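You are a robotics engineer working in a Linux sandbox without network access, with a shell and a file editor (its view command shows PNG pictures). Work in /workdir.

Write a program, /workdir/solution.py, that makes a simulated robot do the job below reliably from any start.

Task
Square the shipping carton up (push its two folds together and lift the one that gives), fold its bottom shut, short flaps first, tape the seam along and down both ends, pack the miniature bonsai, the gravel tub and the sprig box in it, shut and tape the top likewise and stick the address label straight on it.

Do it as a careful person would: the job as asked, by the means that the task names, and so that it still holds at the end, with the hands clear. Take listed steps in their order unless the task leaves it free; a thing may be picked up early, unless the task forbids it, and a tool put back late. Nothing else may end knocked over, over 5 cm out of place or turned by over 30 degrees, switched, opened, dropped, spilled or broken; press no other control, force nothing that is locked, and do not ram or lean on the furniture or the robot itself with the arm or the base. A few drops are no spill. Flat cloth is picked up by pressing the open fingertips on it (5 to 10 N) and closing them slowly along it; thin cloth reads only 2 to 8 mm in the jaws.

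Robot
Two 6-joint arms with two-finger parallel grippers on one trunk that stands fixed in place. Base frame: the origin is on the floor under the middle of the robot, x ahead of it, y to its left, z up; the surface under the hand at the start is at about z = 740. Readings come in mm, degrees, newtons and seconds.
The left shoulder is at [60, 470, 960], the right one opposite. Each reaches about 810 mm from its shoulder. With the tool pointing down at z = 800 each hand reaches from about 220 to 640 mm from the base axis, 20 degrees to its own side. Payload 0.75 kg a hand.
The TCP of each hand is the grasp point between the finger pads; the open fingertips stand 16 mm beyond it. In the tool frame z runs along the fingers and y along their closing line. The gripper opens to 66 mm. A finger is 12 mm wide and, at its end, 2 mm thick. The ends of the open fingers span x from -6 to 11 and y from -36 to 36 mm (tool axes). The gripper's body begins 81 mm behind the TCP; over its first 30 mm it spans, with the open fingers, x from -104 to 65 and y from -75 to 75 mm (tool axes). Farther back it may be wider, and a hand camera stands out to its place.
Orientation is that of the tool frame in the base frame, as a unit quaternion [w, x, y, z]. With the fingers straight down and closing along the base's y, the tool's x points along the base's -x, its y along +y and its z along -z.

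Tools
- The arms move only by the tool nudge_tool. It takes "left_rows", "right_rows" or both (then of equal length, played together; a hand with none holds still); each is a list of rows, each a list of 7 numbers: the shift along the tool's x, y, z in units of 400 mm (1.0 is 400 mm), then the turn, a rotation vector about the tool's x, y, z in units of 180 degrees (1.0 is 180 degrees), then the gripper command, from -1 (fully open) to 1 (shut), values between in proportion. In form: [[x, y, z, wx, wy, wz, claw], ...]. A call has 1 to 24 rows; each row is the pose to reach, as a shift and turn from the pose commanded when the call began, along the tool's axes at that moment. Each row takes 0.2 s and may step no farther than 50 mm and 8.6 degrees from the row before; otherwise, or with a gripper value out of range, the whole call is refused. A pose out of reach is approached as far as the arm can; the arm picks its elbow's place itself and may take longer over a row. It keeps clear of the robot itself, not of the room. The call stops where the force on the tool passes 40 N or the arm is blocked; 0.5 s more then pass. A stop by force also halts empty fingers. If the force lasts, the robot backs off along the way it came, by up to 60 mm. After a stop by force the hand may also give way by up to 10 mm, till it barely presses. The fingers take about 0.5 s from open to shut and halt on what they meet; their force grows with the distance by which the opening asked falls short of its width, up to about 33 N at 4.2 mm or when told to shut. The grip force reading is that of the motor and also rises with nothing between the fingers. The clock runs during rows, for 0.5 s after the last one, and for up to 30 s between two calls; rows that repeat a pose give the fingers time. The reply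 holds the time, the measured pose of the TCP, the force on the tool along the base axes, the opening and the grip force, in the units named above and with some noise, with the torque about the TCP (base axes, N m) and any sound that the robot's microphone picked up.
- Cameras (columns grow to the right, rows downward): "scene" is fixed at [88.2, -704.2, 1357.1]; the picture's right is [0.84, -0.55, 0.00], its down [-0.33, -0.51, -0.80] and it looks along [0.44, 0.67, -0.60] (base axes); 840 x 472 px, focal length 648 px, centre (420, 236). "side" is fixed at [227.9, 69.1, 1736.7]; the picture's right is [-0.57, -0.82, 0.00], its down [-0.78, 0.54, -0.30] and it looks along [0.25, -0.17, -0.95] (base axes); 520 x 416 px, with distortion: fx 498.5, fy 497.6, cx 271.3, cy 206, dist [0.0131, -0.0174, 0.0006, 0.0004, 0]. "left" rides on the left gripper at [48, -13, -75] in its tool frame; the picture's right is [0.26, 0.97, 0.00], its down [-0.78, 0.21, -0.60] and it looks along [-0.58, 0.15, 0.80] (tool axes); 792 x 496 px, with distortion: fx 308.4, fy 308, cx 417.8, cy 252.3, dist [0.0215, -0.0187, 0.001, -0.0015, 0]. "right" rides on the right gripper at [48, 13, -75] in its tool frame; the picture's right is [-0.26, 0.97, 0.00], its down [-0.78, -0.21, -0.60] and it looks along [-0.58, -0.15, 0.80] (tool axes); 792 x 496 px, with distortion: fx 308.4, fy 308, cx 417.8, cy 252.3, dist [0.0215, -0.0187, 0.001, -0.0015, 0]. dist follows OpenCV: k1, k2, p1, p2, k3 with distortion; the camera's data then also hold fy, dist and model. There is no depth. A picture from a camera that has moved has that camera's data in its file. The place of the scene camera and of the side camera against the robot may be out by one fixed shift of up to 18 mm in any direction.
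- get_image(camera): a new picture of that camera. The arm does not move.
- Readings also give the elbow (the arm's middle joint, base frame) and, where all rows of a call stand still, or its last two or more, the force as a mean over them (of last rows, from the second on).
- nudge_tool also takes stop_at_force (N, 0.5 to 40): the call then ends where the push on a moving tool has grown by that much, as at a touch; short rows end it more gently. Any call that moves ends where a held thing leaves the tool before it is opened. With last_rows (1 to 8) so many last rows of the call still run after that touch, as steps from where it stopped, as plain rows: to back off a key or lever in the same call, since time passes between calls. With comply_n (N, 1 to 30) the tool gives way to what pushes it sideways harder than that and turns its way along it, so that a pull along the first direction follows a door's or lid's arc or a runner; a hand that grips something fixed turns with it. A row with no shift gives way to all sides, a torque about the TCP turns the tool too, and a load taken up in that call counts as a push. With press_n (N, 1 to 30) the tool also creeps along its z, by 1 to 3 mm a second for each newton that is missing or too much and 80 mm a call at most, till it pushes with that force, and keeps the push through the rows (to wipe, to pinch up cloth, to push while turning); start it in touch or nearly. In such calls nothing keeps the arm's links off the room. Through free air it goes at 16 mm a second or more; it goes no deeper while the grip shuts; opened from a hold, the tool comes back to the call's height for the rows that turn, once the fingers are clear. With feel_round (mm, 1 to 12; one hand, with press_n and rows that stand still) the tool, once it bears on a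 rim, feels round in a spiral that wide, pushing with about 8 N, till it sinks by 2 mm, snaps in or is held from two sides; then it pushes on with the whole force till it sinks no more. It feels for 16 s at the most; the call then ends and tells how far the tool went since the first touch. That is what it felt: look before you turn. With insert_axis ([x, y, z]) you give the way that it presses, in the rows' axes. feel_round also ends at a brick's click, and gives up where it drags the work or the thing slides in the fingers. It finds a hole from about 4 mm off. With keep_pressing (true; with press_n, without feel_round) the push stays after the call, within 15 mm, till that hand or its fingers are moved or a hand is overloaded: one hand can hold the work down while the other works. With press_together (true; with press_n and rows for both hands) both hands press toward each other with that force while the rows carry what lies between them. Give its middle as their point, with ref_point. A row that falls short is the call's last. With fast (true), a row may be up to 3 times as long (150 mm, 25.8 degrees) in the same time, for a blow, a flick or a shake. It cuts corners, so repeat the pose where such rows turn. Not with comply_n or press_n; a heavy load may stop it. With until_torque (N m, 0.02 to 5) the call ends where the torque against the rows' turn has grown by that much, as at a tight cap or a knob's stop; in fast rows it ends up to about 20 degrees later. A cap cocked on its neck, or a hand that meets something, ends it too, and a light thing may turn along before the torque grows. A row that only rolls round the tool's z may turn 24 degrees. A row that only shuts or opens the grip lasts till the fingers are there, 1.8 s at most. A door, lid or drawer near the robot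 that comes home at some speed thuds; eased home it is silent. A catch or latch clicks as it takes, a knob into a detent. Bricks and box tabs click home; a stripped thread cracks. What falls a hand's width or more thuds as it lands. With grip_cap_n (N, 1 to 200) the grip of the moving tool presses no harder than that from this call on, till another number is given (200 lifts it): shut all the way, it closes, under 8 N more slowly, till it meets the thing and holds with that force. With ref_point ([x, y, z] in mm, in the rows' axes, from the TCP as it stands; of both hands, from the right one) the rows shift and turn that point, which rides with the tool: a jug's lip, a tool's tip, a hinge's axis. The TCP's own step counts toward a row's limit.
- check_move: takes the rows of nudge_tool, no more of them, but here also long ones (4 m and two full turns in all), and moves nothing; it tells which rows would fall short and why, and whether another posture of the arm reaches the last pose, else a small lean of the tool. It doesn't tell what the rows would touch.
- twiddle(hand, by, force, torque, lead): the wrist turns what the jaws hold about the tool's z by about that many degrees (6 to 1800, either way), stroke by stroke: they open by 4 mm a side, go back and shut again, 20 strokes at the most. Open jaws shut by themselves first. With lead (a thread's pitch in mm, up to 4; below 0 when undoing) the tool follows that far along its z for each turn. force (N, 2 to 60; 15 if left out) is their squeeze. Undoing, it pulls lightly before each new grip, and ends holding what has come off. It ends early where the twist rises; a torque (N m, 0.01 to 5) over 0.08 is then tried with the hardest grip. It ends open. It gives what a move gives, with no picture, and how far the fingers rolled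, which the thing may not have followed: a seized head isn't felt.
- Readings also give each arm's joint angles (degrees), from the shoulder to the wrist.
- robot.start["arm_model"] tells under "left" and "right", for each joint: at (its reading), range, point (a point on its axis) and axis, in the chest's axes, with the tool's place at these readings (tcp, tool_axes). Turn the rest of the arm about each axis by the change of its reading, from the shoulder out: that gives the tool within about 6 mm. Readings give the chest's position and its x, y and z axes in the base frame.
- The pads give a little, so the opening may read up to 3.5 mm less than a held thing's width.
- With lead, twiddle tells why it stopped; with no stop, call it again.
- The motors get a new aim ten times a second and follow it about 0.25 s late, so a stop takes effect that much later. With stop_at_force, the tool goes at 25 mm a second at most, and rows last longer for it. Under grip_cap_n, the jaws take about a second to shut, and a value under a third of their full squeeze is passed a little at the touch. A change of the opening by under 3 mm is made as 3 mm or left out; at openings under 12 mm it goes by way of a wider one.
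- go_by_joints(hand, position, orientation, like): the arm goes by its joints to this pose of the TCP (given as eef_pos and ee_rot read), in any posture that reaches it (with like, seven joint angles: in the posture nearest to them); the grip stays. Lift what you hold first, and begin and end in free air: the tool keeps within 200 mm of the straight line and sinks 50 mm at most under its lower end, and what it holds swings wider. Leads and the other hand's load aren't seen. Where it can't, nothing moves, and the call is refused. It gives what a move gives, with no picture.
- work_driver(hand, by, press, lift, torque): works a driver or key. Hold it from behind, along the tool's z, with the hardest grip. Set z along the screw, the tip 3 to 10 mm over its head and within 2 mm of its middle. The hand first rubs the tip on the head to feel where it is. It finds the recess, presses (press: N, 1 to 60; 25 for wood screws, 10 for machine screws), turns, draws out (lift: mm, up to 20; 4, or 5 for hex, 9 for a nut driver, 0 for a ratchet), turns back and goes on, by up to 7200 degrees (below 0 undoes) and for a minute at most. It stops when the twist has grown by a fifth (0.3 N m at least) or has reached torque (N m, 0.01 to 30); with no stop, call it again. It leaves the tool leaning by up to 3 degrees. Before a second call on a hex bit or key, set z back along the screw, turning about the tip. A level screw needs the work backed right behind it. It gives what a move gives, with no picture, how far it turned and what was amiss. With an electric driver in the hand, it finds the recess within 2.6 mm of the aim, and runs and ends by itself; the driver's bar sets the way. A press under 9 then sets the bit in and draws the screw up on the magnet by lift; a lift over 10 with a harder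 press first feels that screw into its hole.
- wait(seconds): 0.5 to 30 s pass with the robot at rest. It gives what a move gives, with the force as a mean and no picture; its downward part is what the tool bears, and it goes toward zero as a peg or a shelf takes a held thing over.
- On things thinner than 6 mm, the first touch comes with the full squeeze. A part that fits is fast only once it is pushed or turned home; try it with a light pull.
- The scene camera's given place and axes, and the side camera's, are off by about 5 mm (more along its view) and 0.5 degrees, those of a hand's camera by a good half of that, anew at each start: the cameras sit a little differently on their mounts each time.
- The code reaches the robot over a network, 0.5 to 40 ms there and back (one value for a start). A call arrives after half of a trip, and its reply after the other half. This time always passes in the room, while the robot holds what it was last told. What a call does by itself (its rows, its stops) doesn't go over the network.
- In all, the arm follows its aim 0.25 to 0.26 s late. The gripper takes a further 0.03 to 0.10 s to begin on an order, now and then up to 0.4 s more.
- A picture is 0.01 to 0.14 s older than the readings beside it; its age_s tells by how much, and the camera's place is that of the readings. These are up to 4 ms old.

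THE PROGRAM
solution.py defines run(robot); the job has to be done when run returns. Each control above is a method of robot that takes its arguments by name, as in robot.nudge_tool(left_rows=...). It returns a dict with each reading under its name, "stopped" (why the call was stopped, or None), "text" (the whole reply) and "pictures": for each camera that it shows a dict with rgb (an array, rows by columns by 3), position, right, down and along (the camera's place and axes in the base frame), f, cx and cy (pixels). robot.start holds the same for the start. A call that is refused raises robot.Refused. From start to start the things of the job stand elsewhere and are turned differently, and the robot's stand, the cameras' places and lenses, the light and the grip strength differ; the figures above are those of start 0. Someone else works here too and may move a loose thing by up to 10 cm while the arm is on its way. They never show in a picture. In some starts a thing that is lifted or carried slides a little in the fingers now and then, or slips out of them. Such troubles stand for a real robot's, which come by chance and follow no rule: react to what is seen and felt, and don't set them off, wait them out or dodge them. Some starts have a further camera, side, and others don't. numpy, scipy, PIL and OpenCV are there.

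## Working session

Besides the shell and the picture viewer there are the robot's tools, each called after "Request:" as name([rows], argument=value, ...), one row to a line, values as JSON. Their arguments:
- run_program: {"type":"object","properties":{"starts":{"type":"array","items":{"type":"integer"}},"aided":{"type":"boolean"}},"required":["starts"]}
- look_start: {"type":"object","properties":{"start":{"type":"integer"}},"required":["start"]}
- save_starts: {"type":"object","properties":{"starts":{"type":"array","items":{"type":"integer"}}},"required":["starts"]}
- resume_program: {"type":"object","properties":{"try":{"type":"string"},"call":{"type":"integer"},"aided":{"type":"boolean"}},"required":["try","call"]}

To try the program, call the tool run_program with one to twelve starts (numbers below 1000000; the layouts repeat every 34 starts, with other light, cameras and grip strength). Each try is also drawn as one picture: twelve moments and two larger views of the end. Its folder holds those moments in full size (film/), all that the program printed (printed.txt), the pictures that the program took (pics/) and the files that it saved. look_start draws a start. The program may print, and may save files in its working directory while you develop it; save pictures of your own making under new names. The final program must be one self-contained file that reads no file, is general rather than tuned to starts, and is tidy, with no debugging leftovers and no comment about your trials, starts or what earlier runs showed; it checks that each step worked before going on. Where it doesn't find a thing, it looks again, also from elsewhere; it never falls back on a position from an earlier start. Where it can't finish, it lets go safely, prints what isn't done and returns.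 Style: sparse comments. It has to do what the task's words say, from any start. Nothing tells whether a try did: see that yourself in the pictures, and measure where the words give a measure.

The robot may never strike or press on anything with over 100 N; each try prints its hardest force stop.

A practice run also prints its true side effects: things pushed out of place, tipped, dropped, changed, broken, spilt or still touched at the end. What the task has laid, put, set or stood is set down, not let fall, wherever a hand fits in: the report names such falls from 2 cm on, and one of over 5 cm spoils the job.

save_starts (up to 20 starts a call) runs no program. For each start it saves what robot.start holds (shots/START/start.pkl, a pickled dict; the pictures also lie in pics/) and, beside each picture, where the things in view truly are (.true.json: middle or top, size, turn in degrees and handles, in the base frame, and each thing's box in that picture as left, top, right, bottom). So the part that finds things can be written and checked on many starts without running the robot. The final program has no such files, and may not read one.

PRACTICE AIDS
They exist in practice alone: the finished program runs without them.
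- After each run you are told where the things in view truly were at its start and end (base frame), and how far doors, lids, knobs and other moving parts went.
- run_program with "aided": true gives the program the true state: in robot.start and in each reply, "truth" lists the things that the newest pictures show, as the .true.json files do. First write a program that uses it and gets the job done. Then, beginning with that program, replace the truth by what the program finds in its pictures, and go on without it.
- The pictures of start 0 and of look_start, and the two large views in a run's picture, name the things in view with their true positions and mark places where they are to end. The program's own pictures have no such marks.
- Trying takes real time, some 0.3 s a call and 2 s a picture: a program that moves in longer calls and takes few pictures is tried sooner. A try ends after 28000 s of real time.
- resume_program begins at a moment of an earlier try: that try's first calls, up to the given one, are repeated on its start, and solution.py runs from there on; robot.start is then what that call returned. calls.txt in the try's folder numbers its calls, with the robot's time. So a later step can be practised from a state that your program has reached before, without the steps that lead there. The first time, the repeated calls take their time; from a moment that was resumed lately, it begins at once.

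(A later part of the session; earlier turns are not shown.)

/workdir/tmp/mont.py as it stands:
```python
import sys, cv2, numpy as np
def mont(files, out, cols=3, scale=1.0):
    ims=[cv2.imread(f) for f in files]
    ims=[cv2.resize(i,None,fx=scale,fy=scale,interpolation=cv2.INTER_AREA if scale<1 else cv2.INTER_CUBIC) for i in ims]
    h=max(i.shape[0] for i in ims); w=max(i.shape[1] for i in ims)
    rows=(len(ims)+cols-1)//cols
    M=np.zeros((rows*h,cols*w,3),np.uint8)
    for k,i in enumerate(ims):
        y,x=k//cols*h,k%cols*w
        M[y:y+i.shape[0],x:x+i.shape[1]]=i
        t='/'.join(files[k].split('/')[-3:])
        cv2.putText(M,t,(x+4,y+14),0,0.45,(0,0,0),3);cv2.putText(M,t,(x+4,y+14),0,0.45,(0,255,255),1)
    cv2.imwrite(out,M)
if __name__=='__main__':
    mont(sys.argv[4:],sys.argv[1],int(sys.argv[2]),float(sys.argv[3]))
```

View /workdir/tmp/m1.png

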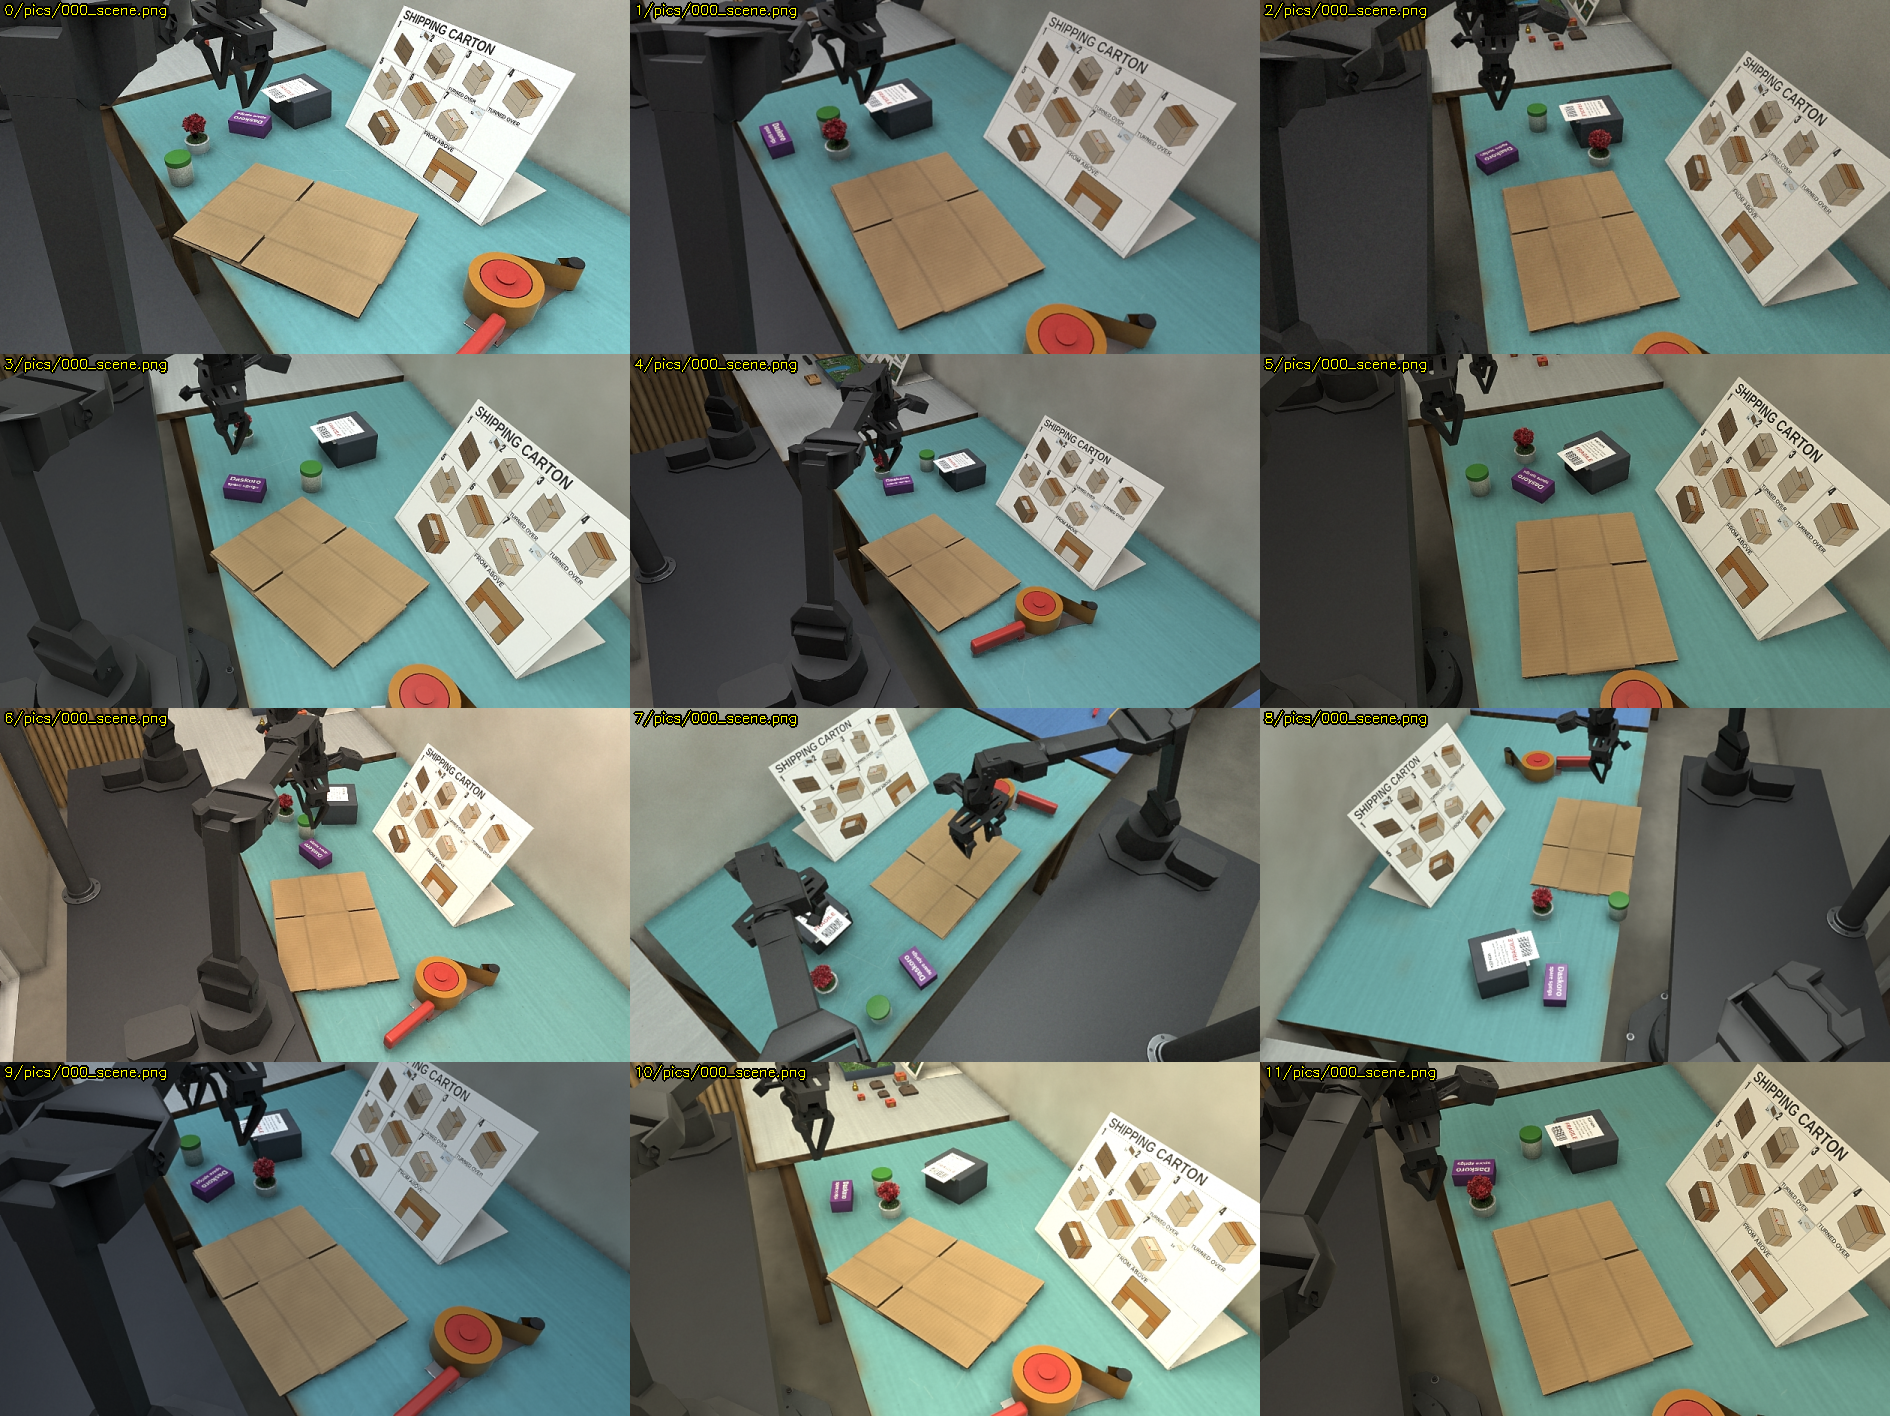

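View /workdir/tmp/m2.png

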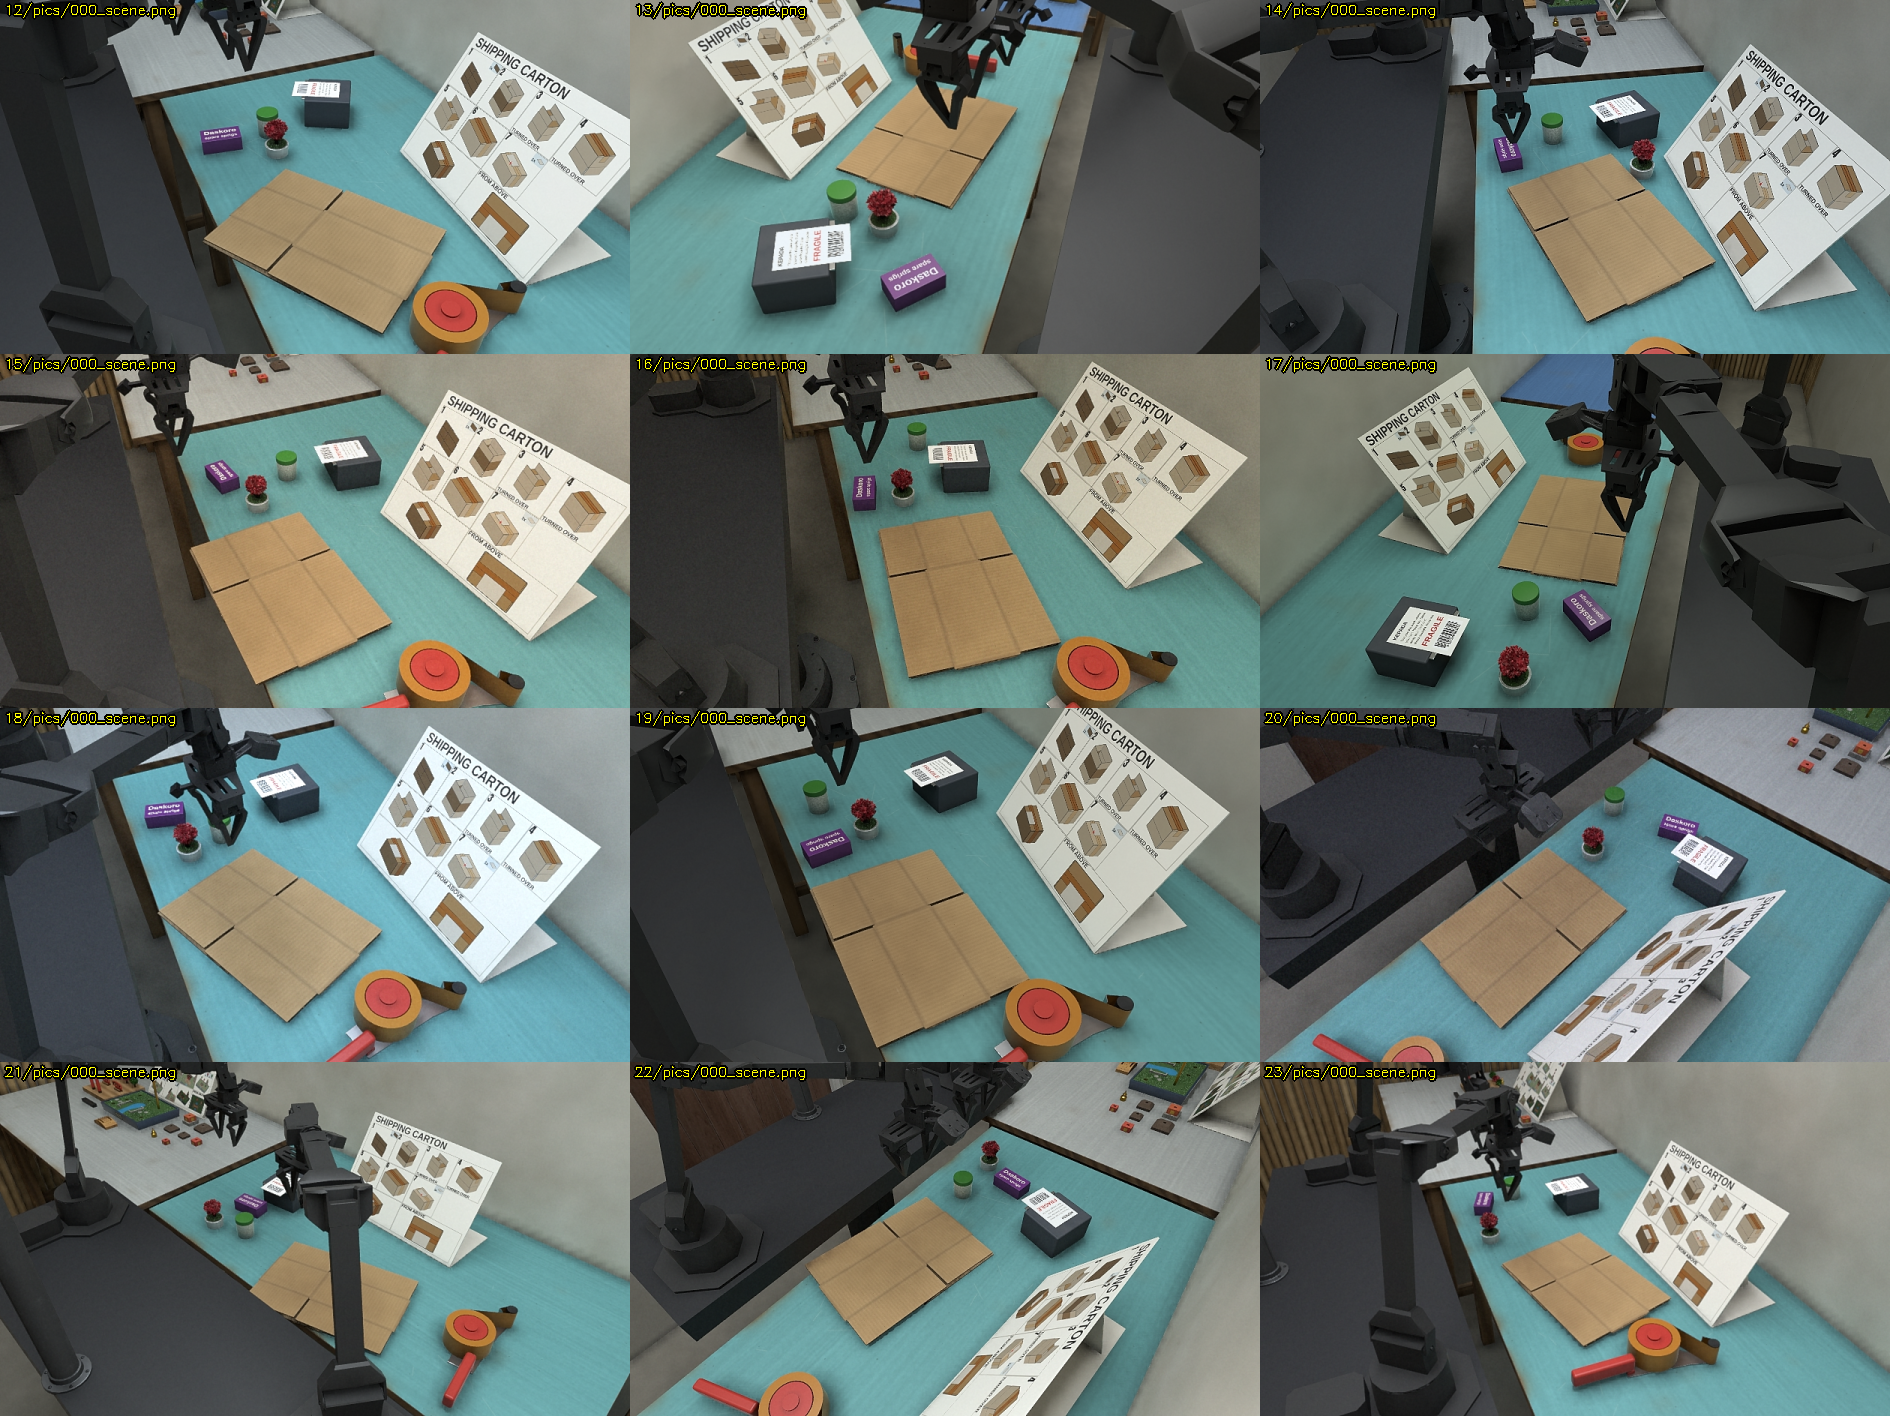

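```bash
cd /workdir; cat > tmp/tab.py <<'E'
import json,glob,pickle,numpy as np
for s in range(40):
    T={}
    for f in glob.glob(f'shots/{s}/pics/*.true.json'):
        for t in json.load(open(f))['things']: T[t['name']]=t
    st=pickle.load(open(f'shots/{s}/start.pkl','rb'))
    def g(n):
        if n not in T: return '-'
        t=T[n]; c=t.get('centre',t.get('top')); return '%d,%d/%d'%(c[0],c[1],t['yaw'])
    other=[n for n in T if not n.startswith('shipping') and n not in('miniature bonsai','gravel tub','sprig box','address label','label feeder')]
    print(s,'C',g('shipping carton'),T['shipping carton']['foot_top_z'][0],'B',g('miniature bonsai'),'G',g('gravel tub'),'S',g('sprig box'),'L',g('address label'),'side' in st['pictures'],[(n,g(n)) for n in other],np.round(st['pictures']['scene']['position']), st['arm_model']['left']['point'][1],st['chest position'][2])
    if s<3 or s==33: print('   ',[ (n,T[n].get('size')) for n in T if 'size' in T[n]])
E
python3 tmp/tab.py
```

```text
0 C 378,-83/-62 740.0 B 362,198/145 G 288,104/-175 S 497,205/128 L 607,207/-89 True [] [  88. -704. 1357.] [60.0, 470.0, 0.0] 960.1
    [('shipping carton', [220.0, 111.0, 4.0]), ('miniature bonsai', [54.0, 54.0, 86.0]), ('shipping carton inside', [208.0, 138.0]), ('gravel tub', [52.0, 52.0, 62.0]), ('sprig box', [90.0, 50.0, 35.0]), ('address label', [76.0, 114.0, 0.0]), ('label feeder', [120.0, 118.0, 75.0])]
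1 C 423,-92/-95 740.0 B 360,124/-84 G 374,203/100 S 256,223/-92 L 505,170/-90 True [] [ 114. -719. 1395.] [60.0, 470.0, 0.0] 960.1
    [('shipping carton', [220.0, 111.0, 4.0]), ('miniature bonsai', [54.0, 54.0, 86.0]), ('shipping carton inside', [208.0, 138.0]), ('gravel tub', [52.0, 52.0, 62.0]), ('sprig box', [90.0, 50.0, 35.0]), ('address label', [76.0, 114.0, 0.0])]
2 C 450,-105/-90 740.0 B 560,51/41 G 445,232/-13 S 323,105/-154 L 555,170/-90 True [] [ 297. -761. 1410.] [60.0, 470.0, 0.0] 960.0
    [('shipping carton', [220.0, 111.0, 4.0]), ('miniature bonsai', [54.0, 54.0, 86.0]), ('shipping carton inside', [208.0, 138.0]), ('gravel tub', [52.0, 52.0, 62.0]), ('sprig box', [90.0, 50.0, 35.0]), ('address label', [76.0, 114.0, 0.0]), ('label feeder', [120.0, 118.0, 75.0])]
3 C 404,-180/-64 740.0 B 388,240/-116 G 504,5/164 S 349,26/-28 L 603,113/-83 True [] [ 245. -854. 1498.] [60.0, 470.0, 0.0] 960.0
4 C 409,-143/-81 740.0 B 468,251/105 G 618,220/66 S 481,154/-13 L 660,109/-91 True [] [  -14. -1029.  1651.] [60.0, 470.0, 0.0] 959.9
5 C 497,-161/-99 740.0 B 454,189/51 G 326,96/68 S 446,62/128 L 578,71/-73 True [] [ 324. -738. 1469.] [60.0, 470.0, 0.0] 960.0
6 C 355,-157/-102 740.0 B 377,239/-178 G 410,136/-123 S 400,27/110 L 513,216/-109 True [] [  40. -978. 1675.] [60.0, 470.0, 0.0] 959.9
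7 C 450,-55/-90 740.0 B 456,315/-162 G 312,283/174 S 315,152/-12 L 555,220/-90 True [('red tape gun', '464,-456/10')] [  72.  378. 1650.] [60.0, 470.0, 0.0] 960.0
8 C 420,-168/-91 740.0 B 497,26/-38 G 311,-4/-116 S 422,232/98 L 531,196/-62 True [('medium roof', '660,835/-90')] [ 291.  759. 1729.] [60.0, 470.0, 0.0] 960.0
9 C 361,-144/-88 740.0 B 442,59/154 G 336,252/-30 S 340,126/-158 L 506,202/-100 True [] [ 131. -687. 1453.] [60.0, 470.0, 0.0] 960.1
10 C 461,-112/-60 740.0 B 484,85/89 G 493,175/119 S 387,175/-105 L 647,114/-65 True [] [ 259. -834. 1466.] [60.0, 470.0, 0.0] 960.0
11 C 500,-5/-90 740.0 B 369,172/-42 G 516,314/-155 S 372,273/162 L 605,270/-90 True [] [ 315. -572. 1513.] [60.0, 470.0, 0.0] 960.2
12 C 382,-193/-58 740.0 B 443,36/-106 G 455,123/-158 S 337,117/-10 L 597,153/-120 True [] [ 124. -824. 1389.] [60.0, 470.0, 0.0] 960.1
13 C 502,-24/-97 740.0 B 481,183/-5 G 566,172/-169 S 383,285/50 L 536,313/-61 True [('red tape gun', '586,-394/0')] [ 196.  701. 1402.] [60.0, 470.0, 0.0] 959.8
14 C 476,-144/-72 740.0 B 618,-74/147 G 438,86/43 S 326,23/-81 L 595,84/-74 True [] [ 363. -812. 1400.] [60.0, 470.0, 0.0] 959.8
15 C 394,-117/-85 740.0 B 432,63/2 G 539,153/-123 S 383,191/101 L 660,99/-98 True [] [ 212. -815. 1457.] [60.0, 470.0, 0.0] 960.0
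16 C 483,-194/-93 740.0 B 435,8/-175 G 527,232/-67 S 350,42/79 L 572,60/-103 True [] [ 291. -788. 1402.] [60.0, 470.0, 0.0] 959.9
17 C 447,-139/-84 740.0 B 419,225/-153 G 459,75/81 S 343,60/-38 L 575,217/-86 True [] [ 203.  587. 1436.] [60.0, 470.0, 0.0] 960.1
18 C 408,-123/-68 740.0 B 354,69/-130 G 439,98/11 S 338,218/-15 L 605,147/-89 True [] [ 242. -777. 1500.] [60.0, 470.0, 0.0] 960.0
19 C 380,-149/-91 740.0 B 410,76/73 G 343,211/-37 S 312,47/-175 L 599,128/-83 True [] [ 195. -732. 1421.] [60.0, 470.0, 0.0] 960.2
20 C 399,-115/-92 740.0 B 368,59/160 G 308,211/143 S 483,254/20 L 588,173/-88 True [('leaflet', '701,-170/-94')] [ 788. -449. 1542.] [60.0, 470.0, 0.0] 960.0
21 C 356,-76/-74 740.0 B 344,296/24 G 379,194/-120 S 469,278/100 L 562,233/-82 True [] [-288. -730. 1617.] [60.0, 470.0, 0.0] 960.0
22 C 357,-119/-101 740.0 B 310,230/-176 G 318,88/-7 S 412,191/-7 L 557,115/-105 True [('leaflet', '720,-235/-95')] [ 769. -560. 1500.] [60.0, 470.0, 0.0] 960.0
23 C 471,-132/-77 740.0 B 326,75/-23 G 458,290/137 S 354,254/-112 L 598,164/-89 True [] [   93. -1081.  1541.] [60.0, 470.0, 0.0] 960.0
24 C 405,-145/-79 740.0 B 573,261/-52 G 466,97/-175 S 371,109/163 L 585,114/-114 True [('medium roof', '660,885/-90'), ('large roof', '750,795/-90'), ('pagoda plinth', '750,885/-90')] [  -3.  629. 1784.] [60.0, 470.0, 0.0] 959.8
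25 C 444,-36/-66 740.0 B 597,117/-108 G 386,292/151 S 349,172/-178 L 587,261/-111 True [] [ 293. -665. 1405.] [60.0, 470.0, 0.0] 960.0
26 C 536,-219/-94 740.0 B 299,-10/30 G 360,81/124 S 495,-29/-11 L 547,102/-93 True [] [ 170. -955. 1788.] [60.0, 470.0, 0.0] 959.9
27 C 405,-197/-90 740.0 B 561,-34/139 G 317,118/-7 S 378,-8/18 L 496,87/-81 True [] [ 259.  534. 1361.] [60.0, 470.0, 0.0] 960.0
28 C 397,-230/-93 740.0 B 422,-22/123 G 349,168/180 S 312,10/-19 L 589,32/-102 True [] [-185.  496. 1834.] [60.0, 470.0, 0.0] 960.2
29 C 416,-97/-96 740.0 B 385,78/-136 G 288,58/5 S 320,242/75 L 555,220/-90 True [] [ 203. -730. 1386.] [60.0, 470.0, 0.0] 960.1
30 C 472,-110/-62 740.0 B 386,195/-148 G 453,99/-15 S 310,-11/-109 L 574,124/-118 True [] [ 133. -670. 1420.] [60.0, 470.0, 0.0] 960.0
31 C 509,-148/-102 740.0 B 559,267/58 G 400,54/128 S 517,74/-148 L 673,162/-81 True [] [ 210.  737. 1738.] [60.0, 470.0, 0.0] 960.0Traceback (most recent call last):
  File "/workdir/tmp/tab.py", line 11, in <module>
    print(s,'C',g('shipping carton'),T['shipping carton']['foot_top_z'][0],'B',g('miniature bonsai'),'G',g('gravel tub'),'S',g('sprig box'),'L',g('address label'),'side' in st['pictures'],[(n,g(n)) for n in other],np.round(st['pictures']['scene']['position']), st['arm_model']['left']['point'][1],st['chest position'][2])
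                                     ~^^^^^^^^^^^^^^^^^^^
KeyError: 'shipping carton'
```

```bash
cd /workdir; cat > solution.py <<'E'
import numpy as np, pickle
from scipy.spatial.transform import Rotation as Rot
def q2R(q): return Rot.from_quat([q[1],q[2],q[3],q[0]]).as_matrix()
def frame(z,y):
    z=np.array(z,float); z/=np.linalg.norm(z); y=np.array(y,float); y-=z*(y@z); y/=np.linalg.norm(y)
    return np.stack([np.cross(y,z),y,z],1)
class B:
    def __init__(s,robot):
        s.r=robot; s.last=robot.start
        s.cmd={h:(np.array(s.last[h+'_eef_pos']),q2R(s.last[h+'_ee_rot'])) for h in('left','right')}
        s.g={'left':-1,'right':-1}
    def move(s,h,p,R,g=None,step=40,**kw):
        if g is not None: s.g[h]=g
        p=np.array(p,float)
        p0,R0=s.cmd[h]; w=Rot.from_matrix(R0.T@R).as_rotvec()
        n=int(max(1,np.ceil(np.linalg.norm(p-p0)/step),np.ceil(np.degrees(np.linalg.norm(w))/8)))
        rows=[list(R0.T@(p-p0)*k/n/400)+list(w*k/n/np.pi)+[s.g[h]] for k in range(1,n+1)]
        s.last=s.r.nudge_tool(**{h+'_rows':rows},**kw)
        s.cmd[h]=(p,R)
        m=np.array(s.last[h+'_eef_pos']); e=np.degrees(Rot.from_matrix(q2R(s.last[h+'_ee_rot'])@R.T).as_rotvec())
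        print(h,p,'err',(m-p).round(1),e.round(1),s.last['stopped'],s.last[h+'_force'],s.last[h+'_joint angles'],list(s.last.get('pictures',{})))
        return s.last
def run(robot):
    b=B(robot)
    print([a for a in dir(robot) if not a.startswith('_')])
    D=frame([0,0,-1],[0,1,0])
    r=b.move('right',[400,-200,1000],D)
    print(r['text']); print(list(r))
    print(robot.check_move(right_rows=[[0,0,0.1,0,0,0,-1],[2,0,0.1,0,0,0,-1]]))
    b.move('right',[430,-170,1000],frame([1,0,-0.9],[0,1,0]))
    r=robot.get_image(camera='right'); print(r['text'],list(r))
    b.move('right',[520,-170,960],frame([1,0,-1.5],[0,1,0]))
    robot.get_image(camera='right')
    b.move('right',[450,-170,960],frame([0,0,-1],[0,1,0]))
    b.move('right',[520,-170,960],frame([-0.2,0,-1],[0,1,0]))
    robot.get_image(camera='right')
    b.move('right',[420,-470,950],frame([-0.2,0,-1],[0,1,0]))
    robot.get_image(camera='right')
    b.move('right',[480,-470,880],frame([-0.4,0,-1],[0,1,0]))
    robot.get_image(camera='right')
    b.move('right',[560,-470,860],frame([-0.4,0,-1],[0,1,0]))
    robot.get_image(camera='right')
    b.move('right',[400,-470,860],frame([-0.4,0,-1],[0,1,0]))
    robot.get_image(camera='right')
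    b.move('left',[500,207,900],frame([-0.1,0,-1],[0,1,0]))
    robot.get_image(camera='left')
    b.move('left',[450,207,860],frame([0.5,0,-1],[0,1,0]))
    robot.get_image(camera='left')
    robot.get_image(camera='scene')
E
```

```text
(no output)
```

Request:
run_program(starts=[0], aided=true)

```text
start 0: the program ran to its end; ended at 17 s after 22 calls; force stops 0; side effects: none; picture: runs/003_start0/film.png
truly, at the start (base frame, mm): shipping carton middle [378.0, -83.0, 742.0], turned -62.0 degrees; miniature bonsai middle [362.0, 198.0, 783.0], turned 145.0 degrees; shipping carton inside top [334.0, -106.0, 818.0], turned -62.0 degrees; gravel tub middle [288.0, 104.0, 771.0], turned -175.0 degrees; sprig box middle [497.0, 205.0, 757.0], turned 128.0 degrees; address label middle [607.0, 207.0, 815.0], turned -89.0 degrees; shipping carton left bottom flap middle [282.0, -94.0, 748.0], turned to 0.0 degrees (shut 90.0, open 0.0); shipping carton front bottom flap middle [294.0, -127.0, 742.0], turned to 0.0 degrees (shut 90.0, open 0.0); shipping carton left wall middle [361.0, -52.0, 748.0], turned to 2.0 degrees (shut 90.0, open 0.0); shipping carton back bottom flap middle [364.0, -260.0, 751.0], turned to 0.0 degrees (shut 90.0, open 0.0); shipping carton back wall middle [447.0, -216.0, 751.0], turned to 178.0 degrees (shut 90.0, open 0.0); shipping carton right bottom flap middle [384.0, -289.0, 744.0], turned to -0.0 degrees (shut 90.0, open 0.0); shipping carton right wall middle [464.0, -247.0, 744.0], turned to 2.0 degrees (shut 90.0, open 0.0); shipping carton left top flap middle [441.0, -11.0, 748.0], turned to 0.0 degrees (shut 90.0, open 0.0); shipping carton front top flap middle [461.0, -40.0, 742.0], turned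 to 0.0 degrees (shut 90.0, open 0.0); label feeder middle [633.0, 208.0, 777.0], turned -89.0 degrees
truly, at the end (base frame, mm): miniature bonsai middle [362.0, 198.0, 783.0], turned 145.0 degrees; shipping carton inside top [334.0, -106.0, 818.0], turned -62.0 degrees; gravel tub middle [288.0, 104.0, 771.0], turned -175.0 degrees; sprig box middle [497.0, 205.0, 757.0], turned 128.0 degrees; address label middle [607.0, 207.0, 815.0], turned -89.0 degrees; label feeder middle [633.0, 208.0, 777.0], turned -89.0 degrees; red tape gun middle [552.0, -476.0, 769.0], turned 11.0 degrees; shipping carton right bottom flap middle [384.0, -289.0, 744.0], turned to -0.0 degrees (shut 90.0, open 0.0); shipping carton back bottom flap middle [364.0, -260.0, 751.0], turned to 0.0 degrees (shut 90.0, open 0.0); shipping carton left top flap middle [441.0, -11.0, 748.0], turned to 0.0 degrees (shut 90.0, open 0.0); shipping carton front top flap middle [461.0, -40.0, 742.0], turned to 0.0 degrees (shut 90.0, open 0.0); shipping carton back wall middle [447.0, -216.0, 751.0], turned to 178.0 degrees (shut 90.0, open 0.0); shipping carton left wall middle [361.0, -52.0, 748.0], turned to 2.0 degrees (shut 90.0, open 0.0); shipping carton back top flap middle [530.0, -173.0, 751.0], turned to 0.0 degrees (shut 90.0, open 0.0); shipping carton left bottom flap middle [282.0, -94.0, 748.0], turned to 0.0 degrees (shut 90.0, open 0.0); shipping carton front bottom flap middle [294.0, -127.0, 742.0], turned to 0.0 degrees (shut 90.0, open 0.0)
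truly, parts that move: shipping carton left bottom flap turns from 90 (shut) to 0 (open) degrees: 0 at the start, 0 to 0 on the way, 0 at the end; shipping carton front bottom flap turns from 90 (shut) to 0 (open) degrees: 0 at the start, 0 to 0 on the way, 0 at the end; shipping carton left wall turns from 90 (shut) to 0 (open) degrees: 2 at the start, 2 to 2 on the way, 2 at the end; shipping carton back bottom flap turns from 90 (shut) to 0 (open) degrees: 0 at the start, 0 to 0 on the way, 0 at the end; shipping carton back wall turns from 90 (shut) to 0 (open) degrees: 178 at the start, 178 to 178 on the way, 178 at the end; shipping carton right bottom flap turns from 90 (shut) to 0 (open) degrees: -0 at the start, -0 to -0 on the way, -0 at the end; shipping carton right wall turns from 90 (shut) to 0 (open) degrees: 2 at the start, 2 to 2 on the way, 2 at the end; shipping carton left top flap turns from 90 (shut) to 0 (open) degrees: 0 at the start, 0 to 0 on the way, 0 at the end
.0]}, {'name': 'shipping carton front bottom flap', 'centre': [294.0, -127.0, 742.0], 'handles': [[252.0, -109.0, 742.0]], 'moves': 'turns', 'axis': [-0.46, 0.89, 0.0], 'pivot': [328.0, -109.0, 742.0], 'now': 0.0, 'shut_open': [90.0, 0.0]}, {'name': 'shipping carton right top flap', 'centre': [543.0, -205.0, 744.0], 'handles': [[570.0, -192.0, 744.0]], 'moves': 'turns', 'axis': [0.46, -0.88, 0.03], 'pivot': [509.0, -223.0, 744.0], 'now': -0.0, 'shut_open': [90.0, 0.0]}, {'name': 'shipping carton left wall', 'centre': [361.0, -52.0, 748.0], 'moves': 'turns', 'axis': [-0.89, -0.46, 0.0], 'pivot': [396.0, -119.0, 749.0], 'now': 2.0, 'shut_open': [90.0, 0.0]}, {'name': 'shipping carton left bottom flap', 'centre': [282.0, -94.0, 748.0], 'handles': [[266.0, -129.0, 749.0]], 'moves': 'turns',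 'axis': [0.46, -0.88, 0.03], 'pivot': [315.0, -76.0, 748.0], 'now': 0.0, 'shut_open': [90.0, 0.0]}, {'name': 'shipping carton front top flap', 'centre': [461.0, -40.0, 742.0], 'handles': [[487.0, -26.0, 742.0]], 'moves': 'turns', 'axis': [0.46, -0.89, 0.0], 'pivot': [427.0, -58.0, 742.0], 'now': 0.0, 'shut_open': [90.0, 0.0]}], 'pictures': {}}
right [ 430. -170. 1000.] err [ 1.1 -0.8 -3.4] [ 0.   0.7 -0.4] None [3.0, 3.0, -0.1] [53.2, 7.6, 0.0, 105.5, -52.5, 48.1, 83.6] []
taken ['stopped', 'text', 'taken', 'truth', 'pictures']
right [ 520. -170.  960.] err [-2.  -1.6  0.2] [0.1 0.1 0. ] None [-3.7, -3.3, -0.2] [40.6, 22.7, 0.0, 84.2, -27.9, 49.9, 54.3] []
right [ 450. -170.  960.] err [-2.8  1.2  1.1] [0.2 0.2 0.5] None [-5.2, -3.2, -0.5] [37.8, 27.9, 0.0, 69.1, 0.3, 83.0, 37.3] []
right [ 520. -170.  960.] err [-8.6  1.5  0.3] [ 0.1 -1.  -0.1] None [-3.0, -2.6, 0.3] [31.7, 58.0, 0.0, 14.9, 6.1, 115.7, 34.0] []
right [ 420. -470.  950.] err [-7.4  3.5 -8.1] [ 1.1 -0.8 -0.3] None [4.8, 0.3, 0.3] [0.0, 9.8, 0.0, 101.2, 1.1, 79.7, -0.2] []
right [ 480. -470.  880.] err [-9.8  2.9 -2.9] [ 1.1 -1.4  0. ] None [-3.9, -0.2, -0.6] [-0.1, 31.1, 0.0, 82.9, 1.0, 86.5, -0.6] []
right [ 560. -470.  860.] err [-8.4  2.7 -1.9] [ 1.1 -1.2  0. ] None [-6.6, 0.6, -0.6] [-0.1, 50.1, 0.0, 51.7, 1.0, 98.9, -0.4] []
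right [ 400. -470.  860.] err [-5.5  2.9 -7.8] [ 0.9 -0.8 -0.3] None [4.1, -0.4, -1.6] [0.0, 21.5, 0.0, 105.1, 1.0, 74.5, -0.3] []
left [500. 207. 900.] err [-1.3  0.3  0.4] [-0.   0.2 -0.1] None [-5.9, 3.2, -1.3] [29.7, 38.9, 0.0, 62.0, 3.0, 84.3, 29.2] []
left [450. 207. 860.] err [ 1.4  0.  -4.7] [0.4 0.9 0.3] None [4.1, -3.6, -1.9] [40.9, 21.5, 0.0, 105.9, -29.0, 36.7, 62.2] []
```

```bash
cd /workdir; ls -R runs/003_start0; cut -c1-900 runs/003_start0/printed.txt | head -40; cut -c1-200 runs/003_start0/calls.txt
```

```text
runs/003_start0:
calls.txt
film
film.png
pics
printed.txt
solution.py

runs/003_start0/film:
00_0s.png
01_0s.png
02_6s.png
03_6s.png
04_6s.png
05_12s.png
06_12s.png
07_17s.png
08_17s.png
09_17s.png
10_17s.png
11_17s.png

runs/003_start0/pics:
000_left.json
000_left.png
000_right.json
000_right.png
000_scene.json
000_scene.png
000_side.json
000_side.png
004_right.json
004_right.png
006_right.json
006_right.png
010_right.json
010_right.png
012_right.json
012_right.png
014_right.json
014_right.png
017_right.json
017_right.png
019_right.json
019_right.png
021_left.json
021_left.png
023_left.json
023_left.png
024_scene.json
024_scene.png
['Refused', 'start']
right [ 400. -200. 1000.] err [0.3 1.6 3.7] [ 0.5 -0.2 -0.3] None [1.0, 1.6, 1.1] [38.5, 15.0, 0.0, 80.9, 0.3, 83.6, 38.7] []
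t: 1.3
left_eef_pos: [358.2, 214.9, 1015.4]
left_ee_rot: [-0.01, 0.001, 1.0, 0.009]
left_force: [-1.9, 1.8, -1.9]
left_torque: [-0.05, -0.03, 0.02]
left_opening: 65.9
left_grasp_force: 0.0
left_joint angles: [40.5, 7.8, 0.0, 88.8, 0.0, 84.9, 40.4]
left_elbow: [135.8, 404.9, 1249.1]
right_eef_pos: [400.3, -198.4, 1003.7]
right_ee_rot: [0.002, 0.003, 1.0, 0.004]
right_force: [1.0, 1.6, 1.1]
right_torque: [0.01, 0.05, -0.03]
right_opening: 65.9
right_grasp_force: 0.1
right_joint angles: [38.5, 15.0, 0.0, 80.9, 0.3, 83.6, 38.7]
right_elbow: [165.7, -386.0, 1234.0]
right joints allow a turn about the tool's z of: [130.0, -210.0]
chest position: [-0.1, 0.2, 960.1]
chest axes: [[1.0, 0.0, 0.0], [0.0, 1.0, 0.0], [0.0, 0.0, 1.0]]
['stopped', 'text', 't', 'left_eef_pos', 'left_ee_rot', 'left_force', 'left_torque', 'left_opening', 'left_grasp_force', 'left_joint angles', 'left_elbow', 'right_eef_pos', 'right_ee_rot', 'right_force', 'right_torque', 'right_opening', 'right_grasp_force', 'right_joint angles', 'right_elbow', "right joints allow a turn about the tool's z of", 'chest position', 'chest axes', 'truth', 'pictures']
{'stopped': None, 'text': 'every row is in reach', 'every row is in reach': '', 'truth': [{'name': 'shipping carton', 'centre': [378.0, -83.0, 742.0], 'size': [220.0, 111.0, 4.0], 'yaw': -62.0, 'tilt': 0, 'foot_top_z': [740.0, 743.0]}, {'name': 'miniature bonsai', 'centre': [362.0, 198.0, 783.0], 'size': [54.0, 54.0, 86.0], 'yaw': 145.0, 'tilt': 0, 'foot_top_z': [740.0, 826.0]}, {'name': 'shipping carton inside', 'top': [334.0, -106.0, 818.0], 'size': [208.0, 138.0], 'yaw': -62.0}, {'name': 'gravel tub', 'centre': [288.0, 104.0, 771.0], 'size': [52.0, 52.0, 62.0], 'yaw': -175.0, 'tilt': 0, 'foot_top_z': [740.0, 802.0]}, {'name': 'sprig box', 'centre': [497.0, 205.0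, 757.0], 'size': [90.0, 50.0, 35.0], 'yaw': 128.0, 'tilt': 0, 'foot_top_z': [740.0, 775.0]}, {'name': 'address label', 'centre': [607.0, 207.0, 815.0], 'size': [76.0, 114.0, 0.0], 'yaw': -89.0, 'tilt': 0, 'foot_top_z': [814.0,
right [ 430. -170. 1000.] err [ 1.1 -0.8 -3.4] [ 0.   0.7 -0.4] None [3.0, 3.0, -0.1] [53.2, 7.6, 0.0, 105.5, -52.5, 48.1, 83.6] []
taken ['stopped', 'text', 'taken', 'truth', 'pictures']
right [ 520. -170.  960.] err [-2.  -1.6  0.2] [0.1 0.1 0. ] None [-3.7, -3.3, -0.2] [40.6, 22.7, 0.0, 84.2, -27.9, 49.9, 54.3] []
right [ 450. -170.  960.] err [-2.8  1.2  1.1] [0.2 0.2 0.5] None [-5.2, -3.2, -0.5] [37.8, 27.9, 0.0, 69.1, 0.3, 83.0, 37.3] []
right [ 520. -170.  960.] err [-8.6  1.5  0.3] [ 0.1 -1.  -0.1] None [-3.0, -2.6, 0.3] [31.7, 58.0, 0.0, 14.9, 6.1, 115.7, 34.0] []
right [ 420. -470.  950.] err [-7.4  3.5 -8.1] [ 1.1 -0.8 -0.3] None [4.8, 0.3, 0.3] [0.0, 9.8, 0.0, 101.2, 1.1, 79.7, -0.2] []
right [ 480. -470.  880.] err [-9.8  2.9 -2.9] [ 1.1 -1.4  0. ] None [-3.9, -0.2, -0.6] [-0.1, 31.1, 0.0, 82.9, 1.0, 86.5, -0.6] []
right [ 560. -470.  860.] err [-8.4  2.7 -1.9] [ 1.1 -1.2  0. ] None [-6.6, 0.6, -0.6] [-0.1, 50.1, 0.0, 51.7, 1.0, 98.9, -0.4] []
right [ 400. -470.  860.] err [-5.5  2.9 -7.8] [ 0.9 -0.8 -0.3] None [4.1, -0.4, -1.6] [0.0, 21.5, 0.0, 105.1, 1.0, 74.5, -0.3] []
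left [500. 207. 900.] err [-1.3  0.3  0.4] [-0.   0.2 -0.1] None [-5.9, 3.2, -1.3] [29.7, 38.9, 0.0, 62.0, 3.0, 84.3, 29.2] []
left [450. 207. 860.] err [ 1.4  0.  -4.7] [0.4 0.9 0.3] None [4.1, -3.6, -1.9] [40.9, 21.5, 0.0, 105.9, -29.0, 36.7, 62.2] []
1 1.3 s nudge_tool
2 1.3 s check_move
3 3.2 s nudge_tool
4 3.3 s get_image
5 4.4 s nudge_tool
6 4.4 s get_image
7 6.3 s nudge_tool
8 7.4 s nudge_tool
9 7.4 s get_image
10 9.8 s nudge_tool
11 9.8 s get_image
12 11.0 s nudge_tool
13 11.0 s get_image
14 12.2 s nudge_tool
15 12.3 s get_image
16 13.6 s nudge_tool
17 13.6 s get_image
18 15.2 s nudge_tool
19 15.2 s get_image
20 16.7 s nudge_tool
21 16.8 s get_image
22 16.8 s get_image
```

```bash
cd /workdir; P=runs/003_start0/pics; python3 tmp/mont.py tmp/m1.png 2 1.2 $P/004_right.png $P/006_right.png $P/012_right.png $P/014_right.png $P/017_right.png $P/019_right.png;python3 tmp/mont.py tmp/m2.png 2 1.2 $P/021_left.png $P/023_left.png $P/010_right.png $P/024_scene.png
```

```text
(no output)
```

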